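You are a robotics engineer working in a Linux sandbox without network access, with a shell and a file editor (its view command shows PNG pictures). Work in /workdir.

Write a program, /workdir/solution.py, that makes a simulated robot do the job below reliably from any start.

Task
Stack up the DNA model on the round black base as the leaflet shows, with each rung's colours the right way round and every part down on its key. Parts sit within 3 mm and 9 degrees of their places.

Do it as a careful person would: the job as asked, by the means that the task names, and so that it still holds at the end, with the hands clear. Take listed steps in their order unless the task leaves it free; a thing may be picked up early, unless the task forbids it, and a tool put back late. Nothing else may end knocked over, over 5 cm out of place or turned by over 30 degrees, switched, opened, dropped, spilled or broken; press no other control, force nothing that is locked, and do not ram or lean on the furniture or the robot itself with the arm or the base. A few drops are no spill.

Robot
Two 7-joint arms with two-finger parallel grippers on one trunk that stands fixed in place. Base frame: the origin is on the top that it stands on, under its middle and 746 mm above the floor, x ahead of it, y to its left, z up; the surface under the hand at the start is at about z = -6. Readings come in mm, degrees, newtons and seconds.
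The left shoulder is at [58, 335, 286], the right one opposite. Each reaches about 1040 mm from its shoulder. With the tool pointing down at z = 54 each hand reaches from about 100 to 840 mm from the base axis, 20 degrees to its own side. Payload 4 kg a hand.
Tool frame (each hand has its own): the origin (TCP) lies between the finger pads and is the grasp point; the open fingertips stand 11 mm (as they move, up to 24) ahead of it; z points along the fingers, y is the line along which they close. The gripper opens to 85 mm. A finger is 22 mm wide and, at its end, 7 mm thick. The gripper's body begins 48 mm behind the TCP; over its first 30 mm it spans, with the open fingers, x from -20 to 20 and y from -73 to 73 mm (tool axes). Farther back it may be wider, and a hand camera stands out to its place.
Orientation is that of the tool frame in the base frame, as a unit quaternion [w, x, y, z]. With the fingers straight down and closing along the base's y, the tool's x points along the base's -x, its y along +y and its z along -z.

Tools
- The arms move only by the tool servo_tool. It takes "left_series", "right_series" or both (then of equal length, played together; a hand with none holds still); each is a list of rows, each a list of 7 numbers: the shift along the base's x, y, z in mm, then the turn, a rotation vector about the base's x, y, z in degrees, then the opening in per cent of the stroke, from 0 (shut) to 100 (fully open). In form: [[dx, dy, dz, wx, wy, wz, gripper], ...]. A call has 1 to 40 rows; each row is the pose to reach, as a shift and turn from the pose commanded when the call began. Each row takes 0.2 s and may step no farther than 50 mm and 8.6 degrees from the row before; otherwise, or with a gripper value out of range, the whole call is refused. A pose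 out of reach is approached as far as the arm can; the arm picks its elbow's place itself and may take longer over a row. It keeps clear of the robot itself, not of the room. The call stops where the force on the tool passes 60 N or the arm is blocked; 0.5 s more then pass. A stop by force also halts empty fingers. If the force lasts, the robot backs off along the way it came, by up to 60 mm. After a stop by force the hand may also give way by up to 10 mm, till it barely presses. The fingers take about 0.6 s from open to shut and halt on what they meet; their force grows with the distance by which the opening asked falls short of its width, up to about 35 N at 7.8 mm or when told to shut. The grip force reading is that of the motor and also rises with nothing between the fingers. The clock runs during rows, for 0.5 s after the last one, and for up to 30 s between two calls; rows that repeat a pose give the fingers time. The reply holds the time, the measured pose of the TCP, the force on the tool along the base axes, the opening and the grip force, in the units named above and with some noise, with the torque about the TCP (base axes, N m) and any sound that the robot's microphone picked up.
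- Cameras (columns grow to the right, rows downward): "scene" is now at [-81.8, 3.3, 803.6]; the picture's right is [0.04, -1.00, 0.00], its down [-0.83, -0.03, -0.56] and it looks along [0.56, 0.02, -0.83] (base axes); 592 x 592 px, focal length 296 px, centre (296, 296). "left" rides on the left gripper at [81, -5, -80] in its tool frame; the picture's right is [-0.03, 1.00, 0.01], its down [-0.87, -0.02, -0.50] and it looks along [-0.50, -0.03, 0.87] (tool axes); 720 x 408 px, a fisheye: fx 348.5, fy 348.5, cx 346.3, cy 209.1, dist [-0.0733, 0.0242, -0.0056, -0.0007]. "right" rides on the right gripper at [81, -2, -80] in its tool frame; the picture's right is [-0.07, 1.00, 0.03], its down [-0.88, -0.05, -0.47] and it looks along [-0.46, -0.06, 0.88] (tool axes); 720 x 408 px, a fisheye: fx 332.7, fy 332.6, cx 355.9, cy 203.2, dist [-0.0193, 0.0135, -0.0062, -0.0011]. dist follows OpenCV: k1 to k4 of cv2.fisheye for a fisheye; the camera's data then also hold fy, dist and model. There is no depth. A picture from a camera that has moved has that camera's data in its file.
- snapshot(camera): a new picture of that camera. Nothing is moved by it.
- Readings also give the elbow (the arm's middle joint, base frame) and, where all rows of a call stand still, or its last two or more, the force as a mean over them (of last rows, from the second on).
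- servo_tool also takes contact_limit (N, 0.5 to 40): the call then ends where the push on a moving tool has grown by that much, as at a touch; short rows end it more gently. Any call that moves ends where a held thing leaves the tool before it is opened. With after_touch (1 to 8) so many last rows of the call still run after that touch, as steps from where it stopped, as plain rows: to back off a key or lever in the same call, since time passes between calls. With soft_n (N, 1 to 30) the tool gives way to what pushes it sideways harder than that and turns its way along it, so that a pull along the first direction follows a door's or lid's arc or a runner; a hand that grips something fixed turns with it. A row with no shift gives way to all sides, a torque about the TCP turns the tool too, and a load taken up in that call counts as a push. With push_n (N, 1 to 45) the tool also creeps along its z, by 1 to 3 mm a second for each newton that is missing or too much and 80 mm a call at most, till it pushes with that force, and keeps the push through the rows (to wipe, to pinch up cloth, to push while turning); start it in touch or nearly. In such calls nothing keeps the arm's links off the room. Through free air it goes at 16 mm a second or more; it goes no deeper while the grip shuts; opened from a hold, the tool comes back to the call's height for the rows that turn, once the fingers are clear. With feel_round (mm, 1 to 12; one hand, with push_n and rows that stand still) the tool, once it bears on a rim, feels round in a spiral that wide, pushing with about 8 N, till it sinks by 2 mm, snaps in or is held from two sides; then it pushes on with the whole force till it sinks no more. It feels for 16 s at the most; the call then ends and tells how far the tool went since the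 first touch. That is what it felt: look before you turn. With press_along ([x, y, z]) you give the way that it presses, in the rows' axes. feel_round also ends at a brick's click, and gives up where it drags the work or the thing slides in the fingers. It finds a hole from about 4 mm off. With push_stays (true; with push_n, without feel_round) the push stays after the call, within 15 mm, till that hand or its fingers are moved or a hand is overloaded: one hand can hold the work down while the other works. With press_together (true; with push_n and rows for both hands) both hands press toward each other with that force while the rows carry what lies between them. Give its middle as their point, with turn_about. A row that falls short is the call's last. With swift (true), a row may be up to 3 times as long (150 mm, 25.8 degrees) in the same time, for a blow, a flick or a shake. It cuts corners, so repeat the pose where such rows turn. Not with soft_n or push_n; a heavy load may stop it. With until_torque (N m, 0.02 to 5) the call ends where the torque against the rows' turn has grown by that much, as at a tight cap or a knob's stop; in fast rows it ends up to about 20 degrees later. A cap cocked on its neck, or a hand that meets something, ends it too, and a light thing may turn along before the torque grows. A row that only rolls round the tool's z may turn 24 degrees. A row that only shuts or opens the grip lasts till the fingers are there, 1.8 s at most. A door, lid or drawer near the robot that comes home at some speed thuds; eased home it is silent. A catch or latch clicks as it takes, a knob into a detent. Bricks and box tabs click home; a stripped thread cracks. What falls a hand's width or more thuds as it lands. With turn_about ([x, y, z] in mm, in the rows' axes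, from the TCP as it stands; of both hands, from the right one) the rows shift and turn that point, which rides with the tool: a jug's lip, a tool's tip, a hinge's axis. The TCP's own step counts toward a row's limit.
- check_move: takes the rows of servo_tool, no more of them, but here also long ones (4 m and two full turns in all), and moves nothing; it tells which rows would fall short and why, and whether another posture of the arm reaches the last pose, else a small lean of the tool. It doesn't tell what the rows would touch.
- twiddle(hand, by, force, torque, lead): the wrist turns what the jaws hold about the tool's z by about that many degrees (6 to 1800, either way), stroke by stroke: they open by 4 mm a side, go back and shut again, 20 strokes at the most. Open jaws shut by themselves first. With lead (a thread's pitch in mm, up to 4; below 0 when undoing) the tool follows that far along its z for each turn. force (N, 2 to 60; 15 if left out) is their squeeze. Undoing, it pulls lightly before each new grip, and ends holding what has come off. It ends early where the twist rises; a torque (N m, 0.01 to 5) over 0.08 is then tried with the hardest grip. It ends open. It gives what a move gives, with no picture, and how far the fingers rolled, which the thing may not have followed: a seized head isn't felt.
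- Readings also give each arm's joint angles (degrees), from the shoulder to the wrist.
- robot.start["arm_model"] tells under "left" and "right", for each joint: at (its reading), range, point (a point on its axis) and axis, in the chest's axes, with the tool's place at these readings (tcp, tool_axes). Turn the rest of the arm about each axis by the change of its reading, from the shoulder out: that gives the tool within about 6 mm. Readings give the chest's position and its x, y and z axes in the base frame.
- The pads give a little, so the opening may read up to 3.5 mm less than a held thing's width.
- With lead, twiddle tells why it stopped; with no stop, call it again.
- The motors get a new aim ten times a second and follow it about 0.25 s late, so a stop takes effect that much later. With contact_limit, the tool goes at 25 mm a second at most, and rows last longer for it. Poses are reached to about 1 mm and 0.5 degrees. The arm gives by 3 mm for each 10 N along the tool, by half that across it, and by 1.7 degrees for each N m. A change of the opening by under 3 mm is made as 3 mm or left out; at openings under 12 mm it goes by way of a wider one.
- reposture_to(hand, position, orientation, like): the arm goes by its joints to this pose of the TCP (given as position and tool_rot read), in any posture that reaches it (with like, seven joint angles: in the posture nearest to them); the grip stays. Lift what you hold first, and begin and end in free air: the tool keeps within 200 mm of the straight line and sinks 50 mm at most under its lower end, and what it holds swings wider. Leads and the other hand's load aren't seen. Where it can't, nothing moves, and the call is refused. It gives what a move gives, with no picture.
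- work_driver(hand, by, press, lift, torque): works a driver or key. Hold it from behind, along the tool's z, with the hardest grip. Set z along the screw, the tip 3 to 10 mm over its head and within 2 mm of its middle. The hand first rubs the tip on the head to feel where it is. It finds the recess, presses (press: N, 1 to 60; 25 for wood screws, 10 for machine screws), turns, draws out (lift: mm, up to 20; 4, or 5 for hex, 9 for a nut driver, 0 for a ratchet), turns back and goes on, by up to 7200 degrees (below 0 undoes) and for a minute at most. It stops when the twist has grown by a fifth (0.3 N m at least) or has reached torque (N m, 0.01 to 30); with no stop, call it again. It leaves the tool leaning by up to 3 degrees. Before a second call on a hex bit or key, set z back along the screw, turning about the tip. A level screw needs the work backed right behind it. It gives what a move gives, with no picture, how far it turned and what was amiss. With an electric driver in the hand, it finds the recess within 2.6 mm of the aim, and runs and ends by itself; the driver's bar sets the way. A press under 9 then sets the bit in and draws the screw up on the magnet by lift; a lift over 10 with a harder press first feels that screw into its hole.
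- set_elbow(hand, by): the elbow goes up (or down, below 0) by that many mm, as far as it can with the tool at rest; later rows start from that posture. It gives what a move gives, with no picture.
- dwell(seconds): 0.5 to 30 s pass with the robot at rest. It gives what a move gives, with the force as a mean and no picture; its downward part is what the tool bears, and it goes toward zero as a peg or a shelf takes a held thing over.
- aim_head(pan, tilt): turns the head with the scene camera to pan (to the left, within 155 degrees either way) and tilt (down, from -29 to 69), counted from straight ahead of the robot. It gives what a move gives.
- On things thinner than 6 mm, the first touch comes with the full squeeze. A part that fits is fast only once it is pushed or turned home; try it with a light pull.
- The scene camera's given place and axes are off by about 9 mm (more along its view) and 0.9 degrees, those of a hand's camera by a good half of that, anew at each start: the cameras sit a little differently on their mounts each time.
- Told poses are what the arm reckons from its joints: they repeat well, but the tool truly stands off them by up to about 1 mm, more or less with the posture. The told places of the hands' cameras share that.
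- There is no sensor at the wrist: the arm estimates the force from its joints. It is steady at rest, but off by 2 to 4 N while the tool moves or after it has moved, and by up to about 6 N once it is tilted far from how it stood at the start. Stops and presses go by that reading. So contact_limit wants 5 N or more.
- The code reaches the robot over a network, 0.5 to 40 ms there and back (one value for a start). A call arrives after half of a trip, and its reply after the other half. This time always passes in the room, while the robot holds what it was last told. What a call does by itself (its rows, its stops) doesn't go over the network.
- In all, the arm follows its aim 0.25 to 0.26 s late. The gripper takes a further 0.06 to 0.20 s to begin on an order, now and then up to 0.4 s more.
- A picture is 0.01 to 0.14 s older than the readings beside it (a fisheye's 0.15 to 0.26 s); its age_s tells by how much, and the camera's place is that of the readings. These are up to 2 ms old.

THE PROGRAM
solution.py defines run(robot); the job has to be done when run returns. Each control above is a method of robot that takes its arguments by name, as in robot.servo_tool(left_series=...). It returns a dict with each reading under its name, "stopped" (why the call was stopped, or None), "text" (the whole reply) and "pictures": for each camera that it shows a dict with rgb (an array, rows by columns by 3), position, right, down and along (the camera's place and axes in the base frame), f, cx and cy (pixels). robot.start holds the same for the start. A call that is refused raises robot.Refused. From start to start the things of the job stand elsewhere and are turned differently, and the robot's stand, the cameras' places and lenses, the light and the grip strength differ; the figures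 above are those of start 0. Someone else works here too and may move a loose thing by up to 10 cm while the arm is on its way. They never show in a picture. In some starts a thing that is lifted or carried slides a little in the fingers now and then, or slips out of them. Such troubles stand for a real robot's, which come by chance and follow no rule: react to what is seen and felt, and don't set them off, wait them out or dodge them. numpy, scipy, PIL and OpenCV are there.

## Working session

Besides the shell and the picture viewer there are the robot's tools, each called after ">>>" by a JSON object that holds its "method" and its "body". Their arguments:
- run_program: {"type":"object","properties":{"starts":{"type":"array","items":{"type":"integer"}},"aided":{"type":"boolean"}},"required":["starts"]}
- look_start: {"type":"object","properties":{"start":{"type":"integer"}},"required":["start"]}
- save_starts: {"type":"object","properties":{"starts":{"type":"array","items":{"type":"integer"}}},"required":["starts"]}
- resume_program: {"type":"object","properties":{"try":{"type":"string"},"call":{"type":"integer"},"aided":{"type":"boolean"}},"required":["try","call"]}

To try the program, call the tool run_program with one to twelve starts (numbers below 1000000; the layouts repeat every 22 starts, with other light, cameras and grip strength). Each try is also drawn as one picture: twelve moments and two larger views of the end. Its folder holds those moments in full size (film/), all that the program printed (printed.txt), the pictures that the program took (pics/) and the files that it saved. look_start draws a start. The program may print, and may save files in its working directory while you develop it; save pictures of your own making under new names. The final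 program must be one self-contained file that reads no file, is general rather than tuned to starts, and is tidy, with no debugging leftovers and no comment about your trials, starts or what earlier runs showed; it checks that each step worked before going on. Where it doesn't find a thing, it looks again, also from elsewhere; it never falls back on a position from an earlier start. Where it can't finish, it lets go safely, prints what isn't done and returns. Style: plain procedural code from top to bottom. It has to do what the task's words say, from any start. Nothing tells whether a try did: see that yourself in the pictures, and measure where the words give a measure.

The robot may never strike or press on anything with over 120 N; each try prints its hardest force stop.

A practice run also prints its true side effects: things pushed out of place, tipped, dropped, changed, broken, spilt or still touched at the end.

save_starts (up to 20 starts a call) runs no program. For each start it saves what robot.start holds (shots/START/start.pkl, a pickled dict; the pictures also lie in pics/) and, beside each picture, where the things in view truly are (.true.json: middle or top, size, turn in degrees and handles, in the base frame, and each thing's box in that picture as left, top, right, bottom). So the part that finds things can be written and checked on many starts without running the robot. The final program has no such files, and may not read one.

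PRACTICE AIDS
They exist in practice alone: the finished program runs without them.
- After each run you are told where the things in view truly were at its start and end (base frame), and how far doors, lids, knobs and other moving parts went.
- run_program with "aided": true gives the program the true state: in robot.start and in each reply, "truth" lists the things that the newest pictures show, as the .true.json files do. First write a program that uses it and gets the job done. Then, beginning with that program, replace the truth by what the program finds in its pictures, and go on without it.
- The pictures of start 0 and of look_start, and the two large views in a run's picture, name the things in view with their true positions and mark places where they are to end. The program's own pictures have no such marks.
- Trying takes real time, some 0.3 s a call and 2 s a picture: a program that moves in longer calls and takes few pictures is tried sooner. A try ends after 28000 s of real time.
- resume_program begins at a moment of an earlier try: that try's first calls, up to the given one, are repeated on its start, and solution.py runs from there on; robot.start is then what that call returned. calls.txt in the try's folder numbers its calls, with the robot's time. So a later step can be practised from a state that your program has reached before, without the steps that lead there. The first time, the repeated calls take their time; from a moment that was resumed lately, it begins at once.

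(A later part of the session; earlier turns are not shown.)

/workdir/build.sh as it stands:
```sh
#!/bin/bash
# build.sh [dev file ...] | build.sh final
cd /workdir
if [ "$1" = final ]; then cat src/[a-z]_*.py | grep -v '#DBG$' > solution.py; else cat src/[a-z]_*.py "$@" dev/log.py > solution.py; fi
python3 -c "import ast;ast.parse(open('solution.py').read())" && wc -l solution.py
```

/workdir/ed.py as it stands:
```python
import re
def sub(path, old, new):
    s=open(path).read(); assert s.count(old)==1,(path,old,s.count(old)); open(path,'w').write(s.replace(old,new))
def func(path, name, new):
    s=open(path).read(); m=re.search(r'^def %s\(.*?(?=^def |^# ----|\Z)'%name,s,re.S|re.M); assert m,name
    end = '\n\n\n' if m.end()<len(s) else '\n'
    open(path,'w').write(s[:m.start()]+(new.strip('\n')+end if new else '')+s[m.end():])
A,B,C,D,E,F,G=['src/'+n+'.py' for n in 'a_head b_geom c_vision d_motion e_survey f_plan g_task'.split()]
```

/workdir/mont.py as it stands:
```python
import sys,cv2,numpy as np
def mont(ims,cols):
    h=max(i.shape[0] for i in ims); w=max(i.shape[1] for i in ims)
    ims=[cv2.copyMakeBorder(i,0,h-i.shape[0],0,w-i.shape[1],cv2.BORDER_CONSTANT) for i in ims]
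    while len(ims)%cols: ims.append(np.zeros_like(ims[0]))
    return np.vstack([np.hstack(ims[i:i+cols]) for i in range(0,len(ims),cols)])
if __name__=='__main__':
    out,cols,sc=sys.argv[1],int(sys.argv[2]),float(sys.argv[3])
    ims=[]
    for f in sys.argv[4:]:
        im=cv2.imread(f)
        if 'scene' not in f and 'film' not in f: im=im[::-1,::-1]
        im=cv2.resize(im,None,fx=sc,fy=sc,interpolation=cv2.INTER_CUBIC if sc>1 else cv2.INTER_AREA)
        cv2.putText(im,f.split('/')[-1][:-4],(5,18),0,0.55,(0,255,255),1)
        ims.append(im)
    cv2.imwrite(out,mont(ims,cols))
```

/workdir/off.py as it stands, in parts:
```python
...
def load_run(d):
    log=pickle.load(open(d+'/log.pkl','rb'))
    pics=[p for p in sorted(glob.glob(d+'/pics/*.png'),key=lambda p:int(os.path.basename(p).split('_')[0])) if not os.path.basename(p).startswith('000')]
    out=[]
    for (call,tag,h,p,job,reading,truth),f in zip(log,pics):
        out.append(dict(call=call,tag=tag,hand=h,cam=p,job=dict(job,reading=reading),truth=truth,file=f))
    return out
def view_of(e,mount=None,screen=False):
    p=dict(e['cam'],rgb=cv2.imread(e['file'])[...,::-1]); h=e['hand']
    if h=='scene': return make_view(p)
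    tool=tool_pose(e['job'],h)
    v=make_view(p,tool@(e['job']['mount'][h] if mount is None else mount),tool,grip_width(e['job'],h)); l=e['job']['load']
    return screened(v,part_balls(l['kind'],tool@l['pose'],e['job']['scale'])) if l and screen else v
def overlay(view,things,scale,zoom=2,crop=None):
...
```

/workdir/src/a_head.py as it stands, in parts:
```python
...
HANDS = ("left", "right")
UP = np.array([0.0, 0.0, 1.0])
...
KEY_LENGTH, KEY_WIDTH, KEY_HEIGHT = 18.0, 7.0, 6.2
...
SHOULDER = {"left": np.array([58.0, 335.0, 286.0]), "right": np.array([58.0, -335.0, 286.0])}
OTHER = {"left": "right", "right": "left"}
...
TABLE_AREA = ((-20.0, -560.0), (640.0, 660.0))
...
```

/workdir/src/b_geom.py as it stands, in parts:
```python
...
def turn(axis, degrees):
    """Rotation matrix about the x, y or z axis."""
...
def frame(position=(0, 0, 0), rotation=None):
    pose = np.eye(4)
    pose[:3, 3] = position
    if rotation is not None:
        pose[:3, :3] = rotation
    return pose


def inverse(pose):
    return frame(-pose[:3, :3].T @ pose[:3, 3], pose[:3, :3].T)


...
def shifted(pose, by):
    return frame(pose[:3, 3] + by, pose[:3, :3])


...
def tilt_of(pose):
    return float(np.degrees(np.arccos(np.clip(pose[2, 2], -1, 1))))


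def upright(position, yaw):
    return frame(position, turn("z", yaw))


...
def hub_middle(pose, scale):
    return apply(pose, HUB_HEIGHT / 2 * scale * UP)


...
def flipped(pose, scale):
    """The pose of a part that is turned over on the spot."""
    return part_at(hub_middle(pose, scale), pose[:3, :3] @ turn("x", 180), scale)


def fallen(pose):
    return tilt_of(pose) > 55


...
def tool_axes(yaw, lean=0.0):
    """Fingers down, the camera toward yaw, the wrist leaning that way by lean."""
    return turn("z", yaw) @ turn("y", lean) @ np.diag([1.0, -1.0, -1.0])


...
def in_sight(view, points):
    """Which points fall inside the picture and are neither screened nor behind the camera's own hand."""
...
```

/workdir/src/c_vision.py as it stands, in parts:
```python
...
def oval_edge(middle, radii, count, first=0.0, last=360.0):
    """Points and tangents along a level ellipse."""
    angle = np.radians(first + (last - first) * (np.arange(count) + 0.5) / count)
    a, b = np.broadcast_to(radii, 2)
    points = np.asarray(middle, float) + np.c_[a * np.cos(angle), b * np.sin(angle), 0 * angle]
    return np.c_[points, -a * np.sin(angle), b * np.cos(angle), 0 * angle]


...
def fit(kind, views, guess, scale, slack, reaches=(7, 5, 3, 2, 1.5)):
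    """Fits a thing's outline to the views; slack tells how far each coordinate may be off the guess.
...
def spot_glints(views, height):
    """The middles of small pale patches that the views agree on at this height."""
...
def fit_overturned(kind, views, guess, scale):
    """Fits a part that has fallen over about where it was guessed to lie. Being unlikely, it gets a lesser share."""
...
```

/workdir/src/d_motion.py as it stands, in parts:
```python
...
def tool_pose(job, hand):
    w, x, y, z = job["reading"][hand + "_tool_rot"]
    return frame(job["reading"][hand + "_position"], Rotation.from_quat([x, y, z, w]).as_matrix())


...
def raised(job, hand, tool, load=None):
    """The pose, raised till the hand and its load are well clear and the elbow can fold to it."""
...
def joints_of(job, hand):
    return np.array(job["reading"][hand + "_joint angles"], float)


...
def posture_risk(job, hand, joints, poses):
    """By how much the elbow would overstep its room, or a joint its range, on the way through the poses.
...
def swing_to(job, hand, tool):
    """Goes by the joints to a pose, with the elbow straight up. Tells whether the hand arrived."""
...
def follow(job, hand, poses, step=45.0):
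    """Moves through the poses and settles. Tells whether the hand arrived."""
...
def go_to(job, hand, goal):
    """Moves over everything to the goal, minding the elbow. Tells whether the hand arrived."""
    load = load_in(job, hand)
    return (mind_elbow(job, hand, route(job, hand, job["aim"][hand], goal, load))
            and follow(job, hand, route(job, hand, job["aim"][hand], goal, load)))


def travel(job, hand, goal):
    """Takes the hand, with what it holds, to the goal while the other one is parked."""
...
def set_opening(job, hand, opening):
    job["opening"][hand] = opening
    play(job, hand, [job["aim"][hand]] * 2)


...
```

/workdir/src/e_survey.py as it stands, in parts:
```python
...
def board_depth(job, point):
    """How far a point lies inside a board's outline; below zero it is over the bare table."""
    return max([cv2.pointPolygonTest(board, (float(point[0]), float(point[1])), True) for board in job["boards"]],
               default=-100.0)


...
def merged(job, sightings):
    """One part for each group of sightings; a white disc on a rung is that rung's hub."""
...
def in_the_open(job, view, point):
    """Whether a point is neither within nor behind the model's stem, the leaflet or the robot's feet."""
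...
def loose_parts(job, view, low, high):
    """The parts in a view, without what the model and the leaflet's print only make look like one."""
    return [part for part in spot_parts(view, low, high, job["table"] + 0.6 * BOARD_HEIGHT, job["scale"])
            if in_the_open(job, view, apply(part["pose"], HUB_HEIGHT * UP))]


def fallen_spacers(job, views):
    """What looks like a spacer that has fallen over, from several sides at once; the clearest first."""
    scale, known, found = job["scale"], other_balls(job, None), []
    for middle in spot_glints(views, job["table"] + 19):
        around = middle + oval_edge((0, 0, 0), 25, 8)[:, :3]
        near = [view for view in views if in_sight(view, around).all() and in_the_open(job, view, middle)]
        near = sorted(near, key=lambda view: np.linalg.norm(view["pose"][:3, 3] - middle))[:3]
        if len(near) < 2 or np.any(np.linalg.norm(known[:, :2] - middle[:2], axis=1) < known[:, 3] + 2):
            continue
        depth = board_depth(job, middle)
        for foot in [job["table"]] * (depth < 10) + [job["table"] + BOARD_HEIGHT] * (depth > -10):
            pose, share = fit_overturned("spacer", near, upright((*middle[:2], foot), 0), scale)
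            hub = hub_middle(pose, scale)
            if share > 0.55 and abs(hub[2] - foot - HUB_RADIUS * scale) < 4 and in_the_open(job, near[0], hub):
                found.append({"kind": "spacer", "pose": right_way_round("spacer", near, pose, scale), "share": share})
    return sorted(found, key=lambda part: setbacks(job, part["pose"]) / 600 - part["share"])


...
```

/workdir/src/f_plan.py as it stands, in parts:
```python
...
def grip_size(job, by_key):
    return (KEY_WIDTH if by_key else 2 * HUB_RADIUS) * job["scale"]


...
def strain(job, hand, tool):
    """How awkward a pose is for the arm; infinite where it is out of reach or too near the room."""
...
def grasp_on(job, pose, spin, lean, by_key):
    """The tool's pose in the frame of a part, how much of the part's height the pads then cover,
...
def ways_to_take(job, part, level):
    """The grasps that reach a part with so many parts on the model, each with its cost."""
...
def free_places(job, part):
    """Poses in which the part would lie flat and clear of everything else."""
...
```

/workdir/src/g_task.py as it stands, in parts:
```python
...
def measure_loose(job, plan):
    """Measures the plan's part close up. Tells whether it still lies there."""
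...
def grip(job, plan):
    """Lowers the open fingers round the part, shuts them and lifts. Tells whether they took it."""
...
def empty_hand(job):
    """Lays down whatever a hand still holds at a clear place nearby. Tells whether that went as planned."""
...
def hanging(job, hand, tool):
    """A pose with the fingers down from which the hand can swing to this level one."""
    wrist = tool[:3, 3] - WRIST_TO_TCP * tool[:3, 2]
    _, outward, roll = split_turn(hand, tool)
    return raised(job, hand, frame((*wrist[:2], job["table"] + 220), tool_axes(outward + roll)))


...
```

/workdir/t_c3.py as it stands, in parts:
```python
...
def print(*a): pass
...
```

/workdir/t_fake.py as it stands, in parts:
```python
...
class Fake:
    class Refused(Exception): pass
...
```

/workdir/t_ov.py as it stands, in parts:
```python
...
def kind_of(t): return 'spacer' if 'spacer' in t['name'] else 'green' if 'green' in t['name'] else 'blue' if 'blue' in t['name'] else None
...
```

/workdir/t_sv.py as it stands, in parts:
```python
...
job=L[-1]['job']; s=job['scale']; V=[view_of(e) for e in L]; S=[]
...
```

```bash
cd /workdir && cat > dev/flip.py <<'EOF'


true_put, true_size, true_transfer, DONE = put_on_model, grip_size, transfer, set()
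def turn_down(job, kind):
    """dev: lays an upright part upside down"""
    ways = [w for p in job["parts"] if p["kind"] == kind and not fallen(p["pose"]) for w in ways_to_take(job, p, job["level"]) if w["by_key"]]
    way = min(ways, key=lambda w: w["cost"])
    if not measure_loose(job, way): return
    way = min((w for w in ways_to_take(job, way["part"], job["level"]) if w["by_key"] and w["hand"] == way["hand"]), key=lambda w: w["cost"])
    hand, plans = way["hand"], []
    meeting = (440, 0.5 * job["alcove"], job["table"] + 340)
    for roll, spin in product(range(-90, 91, 30), (0, 180)):
        goal = frame(meeting, turn("x", -90 * np.sign(SHOULDER[hand][1])) @ tool_axes(roll)) @ inverse(way["grasp"])
        taking = flipped(frame(), job["scale"]) @ grasp_on(job, goal, spin, 0, False)[0]
        plans.append(dict(way, goal=goal, taking=taking, cost=0.05 * abs(roll) + strain(job, OTHER[hand], goal @ taking)))
    plan = min(plans, key=lambda p: p["cost"]); taker = OTHER[hand]
    if not grip(job, plan): return
    load = job["load"]
    level = {hand: plan["goal"] @ inverse(load["pose"]), taker: plan["goal"] @ plan["taking"] @ frame(-70 * UP)}
    ready = {h: hanging(job, h, tool) for h, tool in level.items()}
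    job["opening"][taker] = 40
    print("FLIP", travel(job, hand, ready[hand])); job["parked"].clear()
    print("FLIP", go_to(job, taker, ready[taker]), [swing_to(job, h, t) for h, t in level.items()])
    tool = tool_pose(job, hand) @ load["pose"] @ plan["taking"]
    follow(job, taker, [tool @ frame(-1 * UP)], 8)
    set_opening(job, taker, 0); set_opening(job, hand, 20)
    for h in (hand, taker): follow(job, h, [job["aim"][h] @ frame(-50 * UP)], 12)
    for h in HANDS: swing_to(job, h, ready[h])
    load.update(hand=taker, size=grip_size(job, False), pose=flipped(inverse(plan["taking"]), job["scale"]) @ frame(-KEY_HEIGHT * UP, turn("x", RNG.choice([0, 20, -20]))))
    empty_hand(job)
def put_on_model(job, hand, goal):
    if job["level"] in DONE: return true_put(job, hand, goal)
    DONE.add(job["level"])
    side = np.sign(SHOULDER[hand][1])
    places = sorted(free_places(job, job["load"]), key=lambda p: abs(p[0, 3] - 370) + .5 * abs(p[1, 3] - job["alcove"] - 130 * side) + RNG.uniform(0, 60))
    spot = places[0][:3, 3]
    axes = turn("x", -side * RNG.uniform(62, 80)) @ tool_axes(0 if job["load"]["kind"] != "spacer" else -90 * side)
    tool = raised(job, hand, frame(spot, axes), job["load"])
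    high = shifted(tool, (job["table"] + 300 - tool[2, 3]) * UP)
    ready = hanging(job, hand, high)
    if not (travel(job, hand, ready) and swing_to(job, hand, high) and posture_risk(job, hand, joints_of(job, hand), [tool]) < 20):
        print("NODROP"); swing_to(job, hand, ready); return true_put(job, hand, goal)
    print("DROP", job["load"]["kind"], follow(job, hand, [tool]), tool[:3, 3].round())
    set_opening(job, hand, 60); follow(job, hand, [high], 40); job["load"] = None
    swing_to(job, hand, ready)
    return False
def transfer(job, parts, direct=True):
    global RNG, MOST_ATTEMPTS
    MOST_ATTEMPTS = 7
    if not DONE: RNG = np.random.default_rng(int(job["middle"][1] * 10 + 5000))
    if job["level"] >= LAST: raise job["robot"].Refused("end of test")
    if job["level"] not in DONE and job["level"] in TURNED:
        DONE.add(job["level"]); turn_down(job, job["order"][job["level"]][0]); return False
    return true_transfer(job, parts, direct)
LAST, TURNED = 4, (0, 1)
EOF
cat t_sv.py; cat t_fake.py; cat off.py; ls runs | tail -30
```

```text
# replays surveys of a run offline: t_sv.py rundir lastcall nviews
from t_ov import *
d=sys.argv[1]; L=[e for e in load_run(d) if e['tag'][1]=='survey' and e['call']<=int(sys.argv[2])][-int(sys.argv[3]):]
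job=L[-1]['job']; s=job['scale']; V=[view_of(e) for e in L]; S=[]
T={(kind_of(t),tuple(np.round(np.array(t['centre'])/8))):t for e in L for t in e['truth'] if kind_of(t) and t['centre'][2]<28}
for v in V:
    c=v['pose'][:3,3]+v['pose'][:3,2]*290
    S+=[(p,v) for p in loose_parts(job,v,np.maximum(c[:2]-300,TABLE_AREA[0]),np.minimum(c[:2]+300,TABLE_AREA[1]))]
job['parts']=merged(job,S); t0=time.time(); X=fallen_spacers(job,V); print('time',round(time.time()-t0))
for t in T.values():
    m=[round(tilt_of(p['pose'])) for p in job['parts'] if np.linalg.norm(hub_middle(p['pose'],s)[:2]-t['centre'][:2])<12 and p['kind']==kind_of(t)]
    if t['tilt']>40 or not m: print(kind_of(t),t['centre'],t['tilt'],m,[round(p['share'],2) for p,v in S if np.linalg.norm(hub_middle(p['pose'],s)[:2]-t['centre'][:2])<16])
print([(hub_middle(p['pose'],s).round().tolist(),round(tilt_of(p['pose'])),round(p['share'],2)) for p in X[:6]])
# replays the snapshot poses of a run on a kinematic fake robot
import off
from off import *
import sys,time
np.set_printoptions(suppress=True,linewidth=200,precision=1)
class Fake:
    class Refused(Exception): pass
    def __init__(s,st): s.start=st; s.q={h:np.array(st[h+'_joint angles']) for h in HANDS}; s.worst=dict.fromkeys(HANDS,0); s.n=0
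    def read(s):
        r={'stopped':None,'text':''}
        for h in HANDS:
            x,y,z,w=Rotation.from_matrix(s.T[h][:3,:3]).as_quat()
            r.update({h+'_position':s.T[h][:3,3],h+'_tool_rot':[w,x,y,z],h+'_joint angles':s.q[h],h+'_elbow':arm_at(s.job,h,s.q[h])[0].round()})
        return r
    def servo_tool(s,**k):
        h=list(k)[0][:-7]; T0=s.T[h]
        for row in k[h+'_series']:
            T=nudged(T0,np.array(row[:6])); ch=difference(T,s.T[h])
            for i in range(4):
                e,p,J=arm_at(s.job,h,s.q[h]); c=ch/4; c[:3]=(T[:3,3]-p)/(4-i); s.q[h]=s.q[h]+np.linalg.pinv(J)@c
            s.T[h]=T
            if s.on: s.worst[h]=max(s.worst[h],round(abs(e[1])))
        return s.read()
    def set_elbow(s,hand,by):
        s.job['reading']=s.read(); z=arm_at(s.job,hand,s.q[hand])[0][2]+by
        s.q[hand]=min(nearby_postures(s.job,hand),key=lambda q:abs(arm_at(s.job,hand,q)[0][2]-z)+.05*np.linalg.norm(q-s.q[hand])); return s.read()
    def reposture_to(s,hand,position,orientation,like):
        s.n+=1; q=np.array(like); w,x,y,z=orientation; T=frame(position,Rotation.from_quat([x,y,z,w]).as_matrix())
        import t_ik
        for _ in range(6):
            _,_,P=t_ik.arm_at(s.start['arm_model'][hand],q); q=q+np.linalg.pinv(arm_at(s.job,hand,q)[2])@difference(T,P)
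        for f in np.linspace(0,1,6):
            if s.on: s.worst[hand]=max(s.worst[hand],round(abs(arm_at(s.job,hand,s.q[hand]*(1-f)+f*q)[0][1])))
        s.q[hand]=q; s.T[hand]=T; return s.read()
    def aim_head(s,**k): raise StopIteration
if not os.environ.get('V'): off.print=lambda *a:None
for d in sys.argv[1:]:
    n=int(d.split('start')[1]); F=Fake(pickle.load(open('shots/%d/start.pkl'%n,'rb'))); job=F.job=new_job(F); F.T=dict(job['aim']); R=load_run(d); t=time.time(); F.on=True
    try: clear_the_view(job)
    except StopIteration: pass
    first=dict(F.worst),F.n; F.worst=dict.fromkeys(HANDS,0)
    for e in R:
        if e['hand']!='scene': job['level']=e['job']['level']; travel(job,e['hand'],tool_pose(e['job'],e['hand']))
    print(d,'alcove',round(job['alcove']),[round(F.start[h+'_elbow'][1]) for h in HANDS],first,F.worst,F.n,round(time.time()-t))
import glob, pickle, numpy as np, cv2, os
from mont import mont
for f in sorted(glob.glob('/workdir/src/[a-z]_*.py')): exec(open(f).read())
def load_run(d):
    log=pickle.load(open(d+'/log.pkl','rb'))
    pics=[p for p in sorted(glob.glob(d+'/pics/*.png'),key=lambda p:int(os.path.basename(p).split('_')[0])) if not os.path.basename(p).startswith('000')]
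    out=[]
    for (call,tag,h,p,job,reading,truth),f in zip(log,pics):
        out.append(dict(call=call,tag=tag,hand=h,cam=p,job=dict(job,reading=reading),truth=truth,file=f))
    return out
def view_of(e,mount=None,screen=False):
    p=dict(e['cam'],rgb=cv2.imread(e['file'])[...,::-1]); h=e['hand']
    if h=='scene': return make_view(p)
    tool=tool_pose(e['job'],h)
    v=make_view(p,tool@(e['job']['mount'][h] if mount is None else mount),tool,grip_width(e['job'],h)); l=e['job']['load']
    return screened(v,part_balls(l['kind'],tool@l['pose'],e['job']['scale'])) if l and screen else v
def overlay(view,things,scale,zoom=2,crop=None):
    im=(np.clip(view['image'],0,1)*255).astype(np.uint8)[...,::-1]
    im=cv2.resize(im,None,fx=zoom,fy=zoom,interpolation=cv2.INTER_CUBIC).copy()
    for n,(kind,pose) in enumerate(things):
        e=outline(kind,apply(inverse(pose),view['pose'][:3,3])/scale); P=apply(pose,e[:,:3]*scale); s=in_sight(view,P)
        for q in project(view,P)[s]: cv2.circle(im,tuple(np.rint((q+.5)*zoom-.5).astype(int).tolist()),1,[(0,0,255),(255,0,255),(0,255,0)][n%3],-1)
    if crop is not None:
        c=np.rint((project(view,crop[0])+.5)*zoom).astype(int); r=int(crop[1]*zoom)
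        im=cv2.copyMakeBorder(im,r,r,r,r,cv2.BORDER_CONSTANT); c=np.clip(c,0,np.array(im.shape[1::-1])-2*r); im=im[c[1]:c[1]+2*r,c[0]:c[0]+2*r]
    return np.ascontiguousarray(im[::-1,::-1])
014_start102
014_start103
014_start105
014_start109
014_start111
014_start115
014_start118
014_start18
014_start20
014_start44
015_start10
015_start12
015_start13
015_start20
015_start4
015_start7
016_start102
016_start200
016_start201
016_start202
016_start203
016_start204
016_start205
016_start206
016_start207
016_start208
016_start209
016_start210
017_start0
017_start9
```

```bash
cd /workdir && cat t_ov.py | head -40; grep -n "survey\|LEVEL\|plan\|NOPLAN\|DROP\|FLIP\|TIP\|TAKEN" runs/017_start9/out.txt | cut -c1-220; echo; grep -n "survey\|LEVEL\|plan\|NOPLAN\|DROP\|FLIP\|TIP\|TAKEN" runs/017_start0/out.txt | cut -c1-220
```

```text
from off import *
import off,sys,time
off.print=lambda *a:None
np.set_printoptions(suppress=True,linewidth=200,precision=2)
def kind_of(t): return 'spacer' if 'spacer' in t['name'] else 'green' if 'green' in t['name'] else 'blue' if 'blue' in t['name'] else None
if __name__=='__main__':
  out=[]
  for d in sorted(glob.glob('runs/015*')):
    L=[e for e in load_run(d) if e['tag'][1]=='survey'][-24:]; job=L[-1]['job']; s=job['scale']
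    T={(kind_of(t),tuple(np.round(np.array(t['centre'])/8))):t for e in L for t in e['truth'] if kind_of(t)}
    t0=time.time(); n=0
    for e in L[8:16]:
        v=view_of(e); c=v['pose'][:3,3]+v['pose'][:3,2]*290
        low,high=np.maximum(c[:2]-300,TABLE_AREA[0]),np.minimum(c[:2]+300,TABLE_AREA[1])
        n+=len(spot_glints(*plan_view(v,low,high,job['table']+15,1.25)))
        for p in spot_parts(v,low,high,job['table']+4.8,s,True):
            m=hub_middle(p['pose'],s); t=min(T.values(),key=lambda t:np.linalg.norm(m[:2]-t['centre'][:2]))
            ok=np.linalg.norm(m[:2]-t['centre'][:2])<14
            out.append((d,e['call'],p,t if ok else None,cv2.resize(overlay(v,[(p['kind'],p['pose'])],s,2,(m,30)),(120,120))))
    print(d,n/8,round(time.time()-t0),flush=True)
  pickle.dump(out,open('ov.pkl','wb'))
8:@73    survey 0 15 False
9:@73 LEVEL 0 green 135.4
23:@91 FLIP True
26:@95 FLIP True True
45:@154    survey 0 15 [('green', [471.0, -176.0, 12.0], 149)]
46:@154 LEVEL 0 green 334.4
48:@160   plan left True False 0 lean 0 stack
56:@180 LEVEL 1 spacer 373.6
68:@196 FLIP True
71:@200 FLIP True True
80:@233    survey 0 14 [('green', [471.0, -175.0, 12.0], 150)]
81:@233 LEVEL 1 spacer 489.6
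83:@239   plan left True False 1 lean 0 stack
91:@259 LEVEL 2 blue 527.2
94:@267   plan right True False -15 lean 0 stack
98:@274 DROP blue True [390. 149.  83.]
109:@305    survey 0 13 [('green', [472.0, -176.0, 13.0], 149), ('spacer', [389.0, 81.0, 6.0], 165)]
110:@305 LEVEL 2 blue 633.4
112:@311   plan left True False -1 lean 0 stack
119:@329 LEVEL 3 spacer 665.5
123:@341   plan left False False 3 lean 180 hand over
128:@353   TAKEN True 6.8 [-2.4, -1.7, 0.3]
133:@365 LEVEL 3 spacer 739.1
136:@372   plan right True False 0 lean 0 stack
144:@379 DROP spacer False [390.  74. 102.]
154:@407    survey 0 12 [('green', [472.0, -176.0, 11.0], 150), ('spacer', [366.0, 70.0, 8.0], 180)]
155:@407 LEVEL 3 spacer 804.4
157:@413   plan left False False 6 lean 180 hand over
166:@429   TAKEN True 6.8 [-0.6, -2.9, 0.7]
171:@441 LEVEL 3 spacer 875.0
174:@448   plan right True False 0 lean 6 stack
181:@466 LEVEL 4 blue 910.6

9:@74    survey 0 15 False
10:@74 LEVEL 0 green 128.6
15:@85 FLIP True
16:@87 FLIP True True
22:@118    survey 0 15 [('green', [383.0, 156.0, 14.0], 149)]
23:@118 LEVEL 0 green 215.7
25:@124   plan left False False 37 lean 180 hand over
28:@134   TAKEN True 6.8 [1.4, 0.8, 2.0]
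30:@142 LEVEL 0 green 271.1
32:@148   plan right True False 0 lean 0 stack
39:@166 LEVEL 1 spacer 301.5
44:@177 FLIP True
45:@179 FLIP True True
57:@215    survey 0 14 [('spacer', [389.0, 97.0, 9.0], 180)]
58:@215 LEVEL 1 spacer 415.0
63:@241    survey 0 14 [('spacer', [383.0, 21.0, 9.0], 161)]
64:@241 LEVEL 1 spacer 447.8
66:@247   plan right False False 120 lean 6 lay
70:@256 LEVEL 1 spacer 481.4
72:@262   plan right True False 14 lean 6 stack
79:@280 LEVEL 2 blue 515.2
81:@287   plan left True False -7 lean 0 stack
83:@292 DROP blue True [390. 198. 105.]
91:@318    survey 0 13 [('spacer', [390.0, 97.0, 11.0], 180)]
92:@318 LEVEL 2 blue 580.6
94:@324   plan right True False 2 lean 0 stack
101:@342 LEVEL 3 spacer 614.3
103:@350   plan left True False 14 lean 6 stack
105:@355 DROP spacer True [390. 148. 138.]
110:@378    survey 0 11 True
111:@396    survey 1 11 True
112:@414    survey 2 12 [('spacer', [399.0, 69.0, 9.0], 154), ('spacer', [427.0, -156.0, 6.0], 102)]
113:@414 LEVEL 3 spacer 763.0
121:@444    survey 0 11 True
122:@462    survey 1 12 [('spacer', [160.0, 85.0, 5.0], 90)]
123:@462 LEVEL 3 spacer 871.7
125:@469   plan right False None 0 lean 92 tip
126:@472   TIP [ 0.1  1.3  2.1  0.3 -0.  -0.2]
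134:@499    survey 0 12 False
135:@499 LEVEL 3 spacer 961.5
137:@505   plan left True False -4 lean 0 stack
145:@524 LEVEL 4 blue 993.2
```

```bash
cd /workdir && cat > t_fs.py <<'EOF'
# lists survey views of overturned spacers
from t_ov import *
for d in sorted(glob.glob('runs/01[567]*')):
    L=[e for e in load_run(d) if e['tag'][1]=='survey']
    groups=[]; 
    for e in L:
        if groups and e['call']-groups[-1][-1]['call']<9: groups[-1].append(e)
        else: groups.append([e])
    for g in groups:
        T={(kind_of(t),tuple(np.round(np.array(t['centre'])/20))):t for e in g for t in (e['truth'] or []) if kind_of(t)=='spacer' and t['tilt']>40 and -20<t['centre'][2]<28}
        if T: print(d,g[-1]['call'],len(g),[(np.round(t['centre']).tolist(),round(t['tilt'])) for t in T.values()])
EOF
python3 t_fs.py
```

```text
runs/015_start10 275 24 [([172.0, 80.0, 5.0], 90)]
runs/015_start12 278 24 [([375.0, 104.0, 11.0], 90), ([504.0, -592.0, 11.0], 90)]
runs/015_start13 380 24 [([288.0, 18.0, 23.0], 149), ([288.0, -75.0, 21.0], 151), ([101.0, -27.0, 9.0], 90), ([497.0, -35.0, 4.0], 149)]
runs/015_start20 329 24 [([246.0, 192.0, 11.0], 180)]
runs/015_start4 377 24 [([173.0, 26.0, 5.0], 149), ([249.0, 110.0, 11.0], 77), ([152.0, 282.0, 5.0], 149), ([164.0, 115.0, 5.0], 149), ([69.0, -19.0, 9.0], 90)]
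runs/015_start7 334 24 [([457.0, 58.0, 7.0], 149), ([306.0, 6.0, 12.0], 90), ([315.0, 124.0, 7.0], 149)]
runs/016_start203 379 8 [([247.0, -198.0, 9.0], 180)]
runs/016_start203 442 8 [([213.0, -102.0, 9.0], 180)]
runs/016_start203 516 8 [([215.0, -103.0, 9.0], 180)]
runs/016_start203 611 16 [([213.0, -102.0, 9.0], 180)]
runs/016_start203 708 16 [([213.0, -103.0, 9.0], 180)]
runs/016_start206 182 8 [([333.0, -216.0, 9.0], 149)]
runs/016_start206 306 8 [([333.0, -216.0, 9.0], 149)]
runs/016_start206 551 8 [([340.0, 182.0, 9.0], 180)]
runs/016_start206 691 16 [([189.0, 32.0, 1.0], 180)]
runs/016_start206 770 16 [([190.0, 31.0, 1.0], 180)]
runs/017_start0 215 8 [([389.0, 98.0, 1.0], 180)]
runs/017_start0 241 8 [([385.0, 19.0, 2.0], 149)]
runs/017_start0 318 8 [([390.0, 98.0, 1.0], 180)]
runs/017_start0 414 24 [([397.0, 73.0, 2.0], 149), ([161.0, 93.0, 6.0], 90)]
runs/017_start0 462 16 [([397.0, 73.0, 2.0], 149), ([161.0, 93.0, 6.0], 90)]
runs/017_start0 499 8 [([397.0, 73.0, 2.0], 149)]
runs/017_start9 233 8 [([390.0, 79.0, 1.0], 149)]
runs/017_start9 305 8 [([390.0, 79.0, 1.0], 149)]
```

```bash
cd /workdir && cat > t_fs.py <<'EOF'
# benchmark of merged + fallen_spacers on surveys with overturned spacers: t_fs.py part parts
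from t_ov import *
CASES=[('015_start10',275,16),('015_start12',278,16),('015_start13',380,16),('015_start20',329,16),('015_start4',377,16),('015_start7',334,16),('016_start203',611,16),('016_start206',182,8),('016_start206',691,16),('017_start0',241,8),('017_start0',414,16),('017_start0',462,16),('017_start0',499,8),('017_start9',233,8),('017_start9',305,8)]
for d,last,n in CASES[int(sys.argv[1])::int(sys.argv[2])]:
    L=[e for e in load_run('runs/'+d) if e['tag'][1]=='survey' and e['call']<=last]
    g=[L.pop()]
    while L and g[0]['call']-L[-1]['call']<9: g.insert(0,L.pop())
    L=g[:n]
    job=L[-1]['job']; s=job['scale']; V=[view_of(e) for e in L]; S=[]; job['failures']=[]
    T={(kind_of(t),tuple(np.round(np.array(t['centre'])/8))):t for e in L for t in e['truth'] if kind_of(t) and -20<t['centre'][2]<28}
    for v in V:
        c=v['pose'][:3,3]+v['pose'][:3,2]*290
        S+=[(p,v) for p in loose_parts(job,v,np.maximum(c[:2]-300,TABLE_AREA[0]),np.minimum(c[:2]+300,TABLE_AREA[1]))]
    job['parts']=merged(job,S); t0=time.time(); X=fallen_spacers(job,V) if n>8 else []
    G=spot_glints(V,job['table']+19)
    print(d,last,'time',round(time.time()-t0),'glints',len(G))
    at=lambda p,t:np.linalg.norm(hub_middle(p['pose'],s)[:2]-t['centre'][:2])<12
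    for t in T.values():
        m=[round(tilt_of(p['pose'])) for p in job['parts'] if at(p,t) and p['kind']==kind_of(t)]
        if kind_of(t)=='spacer' and (t['tilt']>40 or not m or m[0]>40): print('   ',np.round(t['centre']),round(t['tilt']),'merged',m,'seen',[round(p['share'],2) for p,v in S if at(p,t)],'glint',np.linalg.norm(G[:,:2]-t['centre'][:2],axis=1).min().round(),'fallen',[(k,round(tilt_of(p['pose'])),round(p['share'],2)) for k,p in enumerate(X) if at(p,t)])
    print('    false',[(hub_middle(p['pose'],s).round().tolist(),round(p.get('share',0),2)) for p in X+job['parts'] if not any(at(p,t) for t in T.values())],flush=True)
EOF
(python3 t_fs.py 0 2 > o1.txt 2>&1 &  python3 t_fs.py 1 2 > o2.txt 2>&1; wait); cat o1.txt o2.txt
```

```text
015_start10 275 time 82 glints 177
    [172.  80.   5.] 90 merged [] seen [] glint 4.0 fallen [(0, 93, 0.75)]
    false [([179.0, -219.0, 11.0], 0.62), ([262.0, -16.0, 4.0], 0.59)]
015_start13 380 time 62 glints 167
    [288.  18.  23.] 149 merged [12] seen [0.78, 0.69, 0.68] glint 1.0 fallen []
    [288. -75.  21.] 151 merged [] seen [0.67, 0.63, 0.68, 0.63, 0.64] glint 11.0 fallen []
    [101. -27.   9.] 90 merged [] seen [0.67] glint 7.0 fallen [(0, 90, 0.76)]
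    [497. -35.   4.] 149 merged [153] seen [0.75, 0.65, 0.73] glint 6.0 fallen []
    false [([227.0, 63.0, 8.0], 0), ([232.0, 40.0, 9.0], 0)]
015_start4 377 time 67 glints 210
    [173.  26.   5.] 149 merged [29] seen [0.92, 0.78, 0.8, 0.74, 0.63, 0.71, 0.62, 0.81, 0.77] glint 4.0 fallen []
    [249. 110.  11.] 77 merged [] seen [0.68] glint 5.0 fallen []
    [152. 282.   5.] 149 merged [157] seen [0.8, 0.78, 0.94, 0.75, 0.76, 0.86, 0.88] glint 7.0 fallen []
    [164. 115.   5.] 149 merged [18] seen [0.79, 0.71, 0.65, 0.69] glint 5.0 fallen []
    [ 69. -19.   9.] 90 merged [] seen [] glint 6.0 fallen []
    false [([166.0, -193.0, 15.0], 0.56), ([394.0, 249.0, 11.0], 0.56)]
016_start203 611 time 39 glints 178
    [ 213. -102.    9.] 180 merged [180] seen [0.88, 1.0, 0.85, 0.85, 0.94, 0.91, 0.89, 0.9] glint 6.0 fallen []
    false []
016_start206 691 time 31 glints 149
    [189.  32.   1.] 180 merged [172] seen [1.0, 0.86, 1.0, 0.74, 0.88, 0.93, 0.91, 0.86, 0.91, 0.92] glint 7.0 fallen []
    false [([222.0, 290.0, 12.0], 0.56)]
017_start0 414 time 45 glints 195
    [397.  73.   2.] 149 merged [19] seen [0.87, 0.65, 0.75] glint 5.0 fallen []
    [161.  93.   6.] 90 merged [] seen [0.63] glint 4.0 fallen []
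    false []
017_start0 499 time 3 glints 190
    [397.  73.   2.] 149 merged [20] seen [0.81, 0.82, 0.69] glint 5.0 fallen []
    false []
017_start9 305 time 3 glints 183
    [390.  79.   1.] 149 merged [23] seen [0.75, 0.87, 0.72] glint 4.0 fallen []
    false []
015_start12 278 time 42 glints 169
    [375. 104.  11.] 90 merged [0] seen [0.73, 0.72] glint 4.0 fallen []
    [ 504. -592.   11.] 90 merged [] seen [] glint 112.0 fallen []
    false [([385.0, 232.0, 18.0], 0.66), ([502.0, 91.0, 15.0], 0.65), ([539.0, -112.0, 15.0], 0.62), ([366.0, -184.0, 20.0], 0.61), ([299.0, -29.0, 17.0], 0)]
015_start20 329 time 66 glints 176
    [246. 192.  11.] 180 merged [0] seen [1.0, 1.0, 0.9, 0.95, 0.88, 1.0, 0.85, 0.95, 1.0] glint 4.0 fallen []
    false [([267.0, 78.0, -2.0], 0)]
015_start7 334 time 48 glints 198
    [457.  58.   7.] 149 merged [154] seen [0.73, 0.81] glint 8.0 fallen []
    [306.   6.  12.] 90 merged [] seen [0.72] glint 1.0 fallen [(0, 93, 0.66)]
    [315. 124.   7.] 149 merged [180] seen [0.69, 0.69, 0.88, 0.71, 0.77, 0.68, 0.69, 0.85] glint 5.0 fallen []
    false [([243.0, 29.0, 8.0], 0)]
016_start206 182 time 4 glints 172
    [ 333. -216.    9.] 149 merged [13] seen [0.71, 0.73, 0.74] glint 5.0 fallen []
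    false []
017_start0 241 time 6 glints 199
    [385.  19.   2.] 149 merged [161] seen [0.82, 0.85, 0.65] glint 5.0 fallen []
    false []
017_start0 462 time 71 glints 187
    [397.  73.   2.] 149 merged [17] seen [0.79, 0.69, 0.76] glint 6.0 fallen []
    [161.  93.   6.] 90 merged [] seen [] glint 4.0 fallen [(0, 90, 0.7)]
    false []
017_start9 233 time 4 glints 182
    [390.  79.   1.] 149 merged [20] seen [0.68, 0.84, 0.72] glint 5.0 fallen []
    false []
```

```bash
cd /workdir && cat > t_fs2.py <<'EOF'
from t_ov import *
CASES=[('017_start0',414,16,(161,93)),('015_start4',377,16,(249,110)),('015_start4',377,16,(69,-19)),('015_start12',278,16,(375,104))]
tiles=[]
for d,last,n,xy in CASES:
    L=[e for e in load_run('runs/'+d) if e['tag'][1]=='survey' and e['call']<=last]
    g=[L.pop()]
    while L and g[0]['call']-L[-1]['call']<9: g.insert(0,L.pop())
    L=g[:n]; job=L[-1]['job']; s=job['scale']; V=[view_of(e) for e in L]
    G=spot_glints(V,job['table']+19); middle=G[np.linalg.norm(G[:,:2]-xy,axis=1).argmin()]
    around = middle + oval_edge((0, 0, 0), 25, 8)[:, :3]
    near = [view for view in V if in_sight(view, around).all() and in_the_open(job, view, middle)]
    near = sorted(near, key=lambda view: np.linalg.norm(view["pose"][:3, 3] - middle))[:3]
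    print(d,middle,len(near),board_depth(job,middle),job['table'])
    if len(near)<2: continue
    for foot in (job['table'],job['table']+8):
        pose,share=fit_overturned('spacer',near,upright((*middle[:2],foot),0),s)
        print('  ',hub_middle(pose,s),round(tilt_of(pose)),round(share,2),[round(fit('spacer',[v],pose,s,(2,2,2,2,2,2),(2,1.5))[1],2) for v in near])
        tiles+=[cv2.resize(overlay(v,[('spacer',pose)],s,4,(middle,30)),(200,200)) for v in near]
cv2.imwrite('v/a.png',np.vstack([np.hstack(tiles[i:i+6]) for i in range(0,len(tiles),6)]))
EOF
python3 t_fs2.py
```

```text
017_start0 [164.5  91.   12.3] 3 -26.043025570241667 -6.695475483738232
   [160.84  90.69   5.97] 88 0.43 [0.83, 0.86, 0.82]
   [162.5   89.47   8.85] 88 0.45 [0.89, 0.79, 0.74]
015_start4 [244.   112.    15.91] 3 -3.2232162149219095 -3.093513796443305
   [248.99 112.43  11.38] 73 0.57 [0.72, 0.9, 0.71]
   [246.91 108.99  16.54] 152 0.45 [0.52, 0.5, 0.51]
015_start4 [ 70.   -24.5   15.91] 0 -81.58241295392199 -3.093513796443305
015_start12 [379.   103.    18.88] 1 -18.8815725793642 -0.1209021541005175
```

View /workdir/v/a.png

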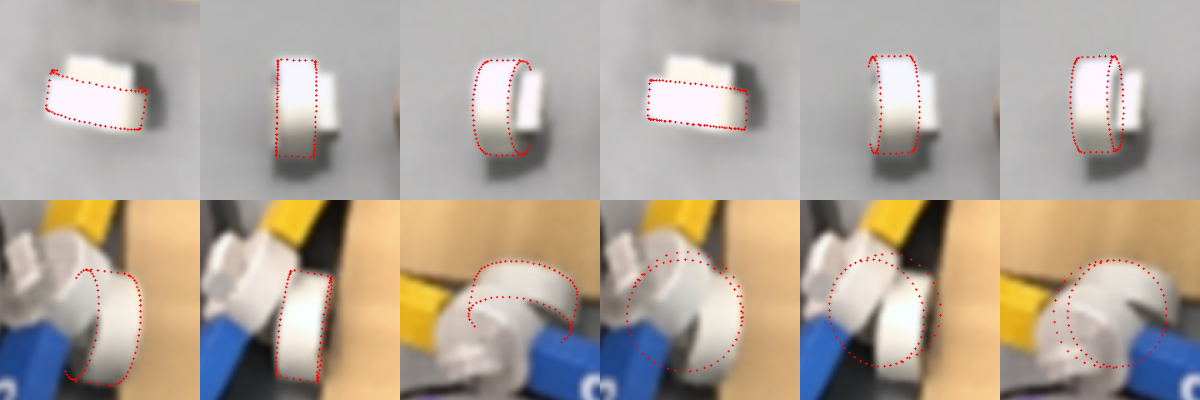

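```bash
cd /workdir && cat > e7.py <<'EOF'
from ed import *
sub(E,'''            pose, share = fit_overturned("spacer", near, upright((*middle[:2], foot), 0), scale)
            hub = hub_middle(pose, scale)
            if share > 0.55 and''','''            pose, _ = fit_overturned("spacer", near, upright((*middle[:2], foot), 0), scale)
            share = np.mean([fit("spacer", [view], pose, scale, (1, 1, 1, 2, 2, 2), (2, 1.5))[1] for view in near])
            hub = hub_middle(pose, scale)
            if share > 0.66 and''')
EOF
python3 e7.py && sed -i 's/^CASES=.*/CASES=[("015_start10",275,16),("015_start12",278,16),("015_start13",380,16),("015_start20",329,16),("015_start4",377,16),("015_start7",334,16),("016_start203",611,16),("016_start206",691,16),("017_start0",414,16),("017_start0",462,16)]/' t_fs.py && (python3 t_fs.py 0 2 > o1.txt 2>&1 &  python3 t_fs.py 1 2 > o2.txt 2>&1; wait); cat o1.txt o2.txt | grep -v " 149 \| 180 "
```

```text
015_start10 275 time 68 glints 177
    [172.  80.   5.] 90 merged [] seen [] glint 4.0 fallen [(0, 93, np.float64(0.86))]
    false [([179.0, -219.0, 11.0], np.float64(0.74)), ([262.0, -16.0, 4.0], np.float64(0.69))]
015_start13 380 time 73 glints 167
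    [288. -75.  21.] 151 merged [] seen [0.67, 0.63, 0.68, 0.63, 0.64] glint 11.0 fallen []
    [101. -27.   9.] 90 merged [] seen [0.67] glint 7.0 fallen [(0, 90, np.float64(0.89))]
    false [([174.0, 277.0, 14.0], np.float64(0.71)), ([227.0, 63.0, 8.0], 0), ([232.0, 40.0, 9.0], 0)]
015_start4 377 time 48 glints 210
    [249. 110.  11.] 77 merged [] seen [0.68] glint 5.0 fallen []
    [ 69. -19.   9.] 90 merged [] seen [] glint 6.0 fallen []
    false [([166.0, -193.0, 15.0], np.float64(0.72)), ([165.0, -170.0, 17.0], np.float64(0.67))]
016_start203 611 time 51 glints 178
    false [([192.0, -150.0, 11.0], np.float64(0.69))]
017_start0 414 time 52 glints 195
    [161.  93.   6.] 90 merged [] seen [0.63] glint 4.0 fallen [(0, 88, np.float64(0.85))]
    false []
015_start12 278 time 58 glints 169
    [375. 104.  11.] 90 merged [0] seen [0.73, 0.72] glint 4.0 fallen []
    [ 504. -592.   11.] 90 merged [] seen [] glint 112.0 fallen []
    false [([502.0, 91.0, 15.0], np.float64(0.74)), ([385.0, 232.0, 18.0], np.float64(0.72)), ([539.0, -112.0, 15.0], np.float64(0.71)), ([366.0, -184.0, 20.0], np.float64(0.67)), ([299.0, -29.0, 17.0], 0)]
015_start20 329 time 72 glints 176
    false [([164.0, -71.0, 13.0], np.float64(0.77)), ([210.0, 316.0, 14.0], np.float64(0.72)), ([150.0, -131.0, 16.0], np.float64(0.72)), ([214.0, 343.0, 14.0], np.float64(0.7)), ([159.0, -97.0, 14.0], np.float64(0.7)), ([244.0, 109.0, 7.0], np.float64(0.67)), ([267.0, 78.0, -2.0], 0)]
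015_start7 334 time 61 glints 198
    [306.   6.  12.] 90 merged [] seen [0.72] glint 1.0 fallen [(0, 93, np.float64(0.92))]
    false [([203.0, -144.0, 19.0], np.float64(0.67)), ([171.0, 268.0, 17.0], np.float64(0.67)), ([243.0, 29.0, 8.0], 0)]
016_start206 691 time 49 glints 149
    false []
017_start0 462 time 58 glints 187
    [161.  93.   6.] 90 merged [] seen [] glint 4.0 fallen [(0, 90, np.float64(0.82))]
    false []
```

```bash
cd /workdir && sed -i 's/if share > 0.66 and abs(hub/if share > 0.76 and abs(hub/' src/e_survey.py && ./build.sh dev/flip.py
```

```text
2079 solution.py
```

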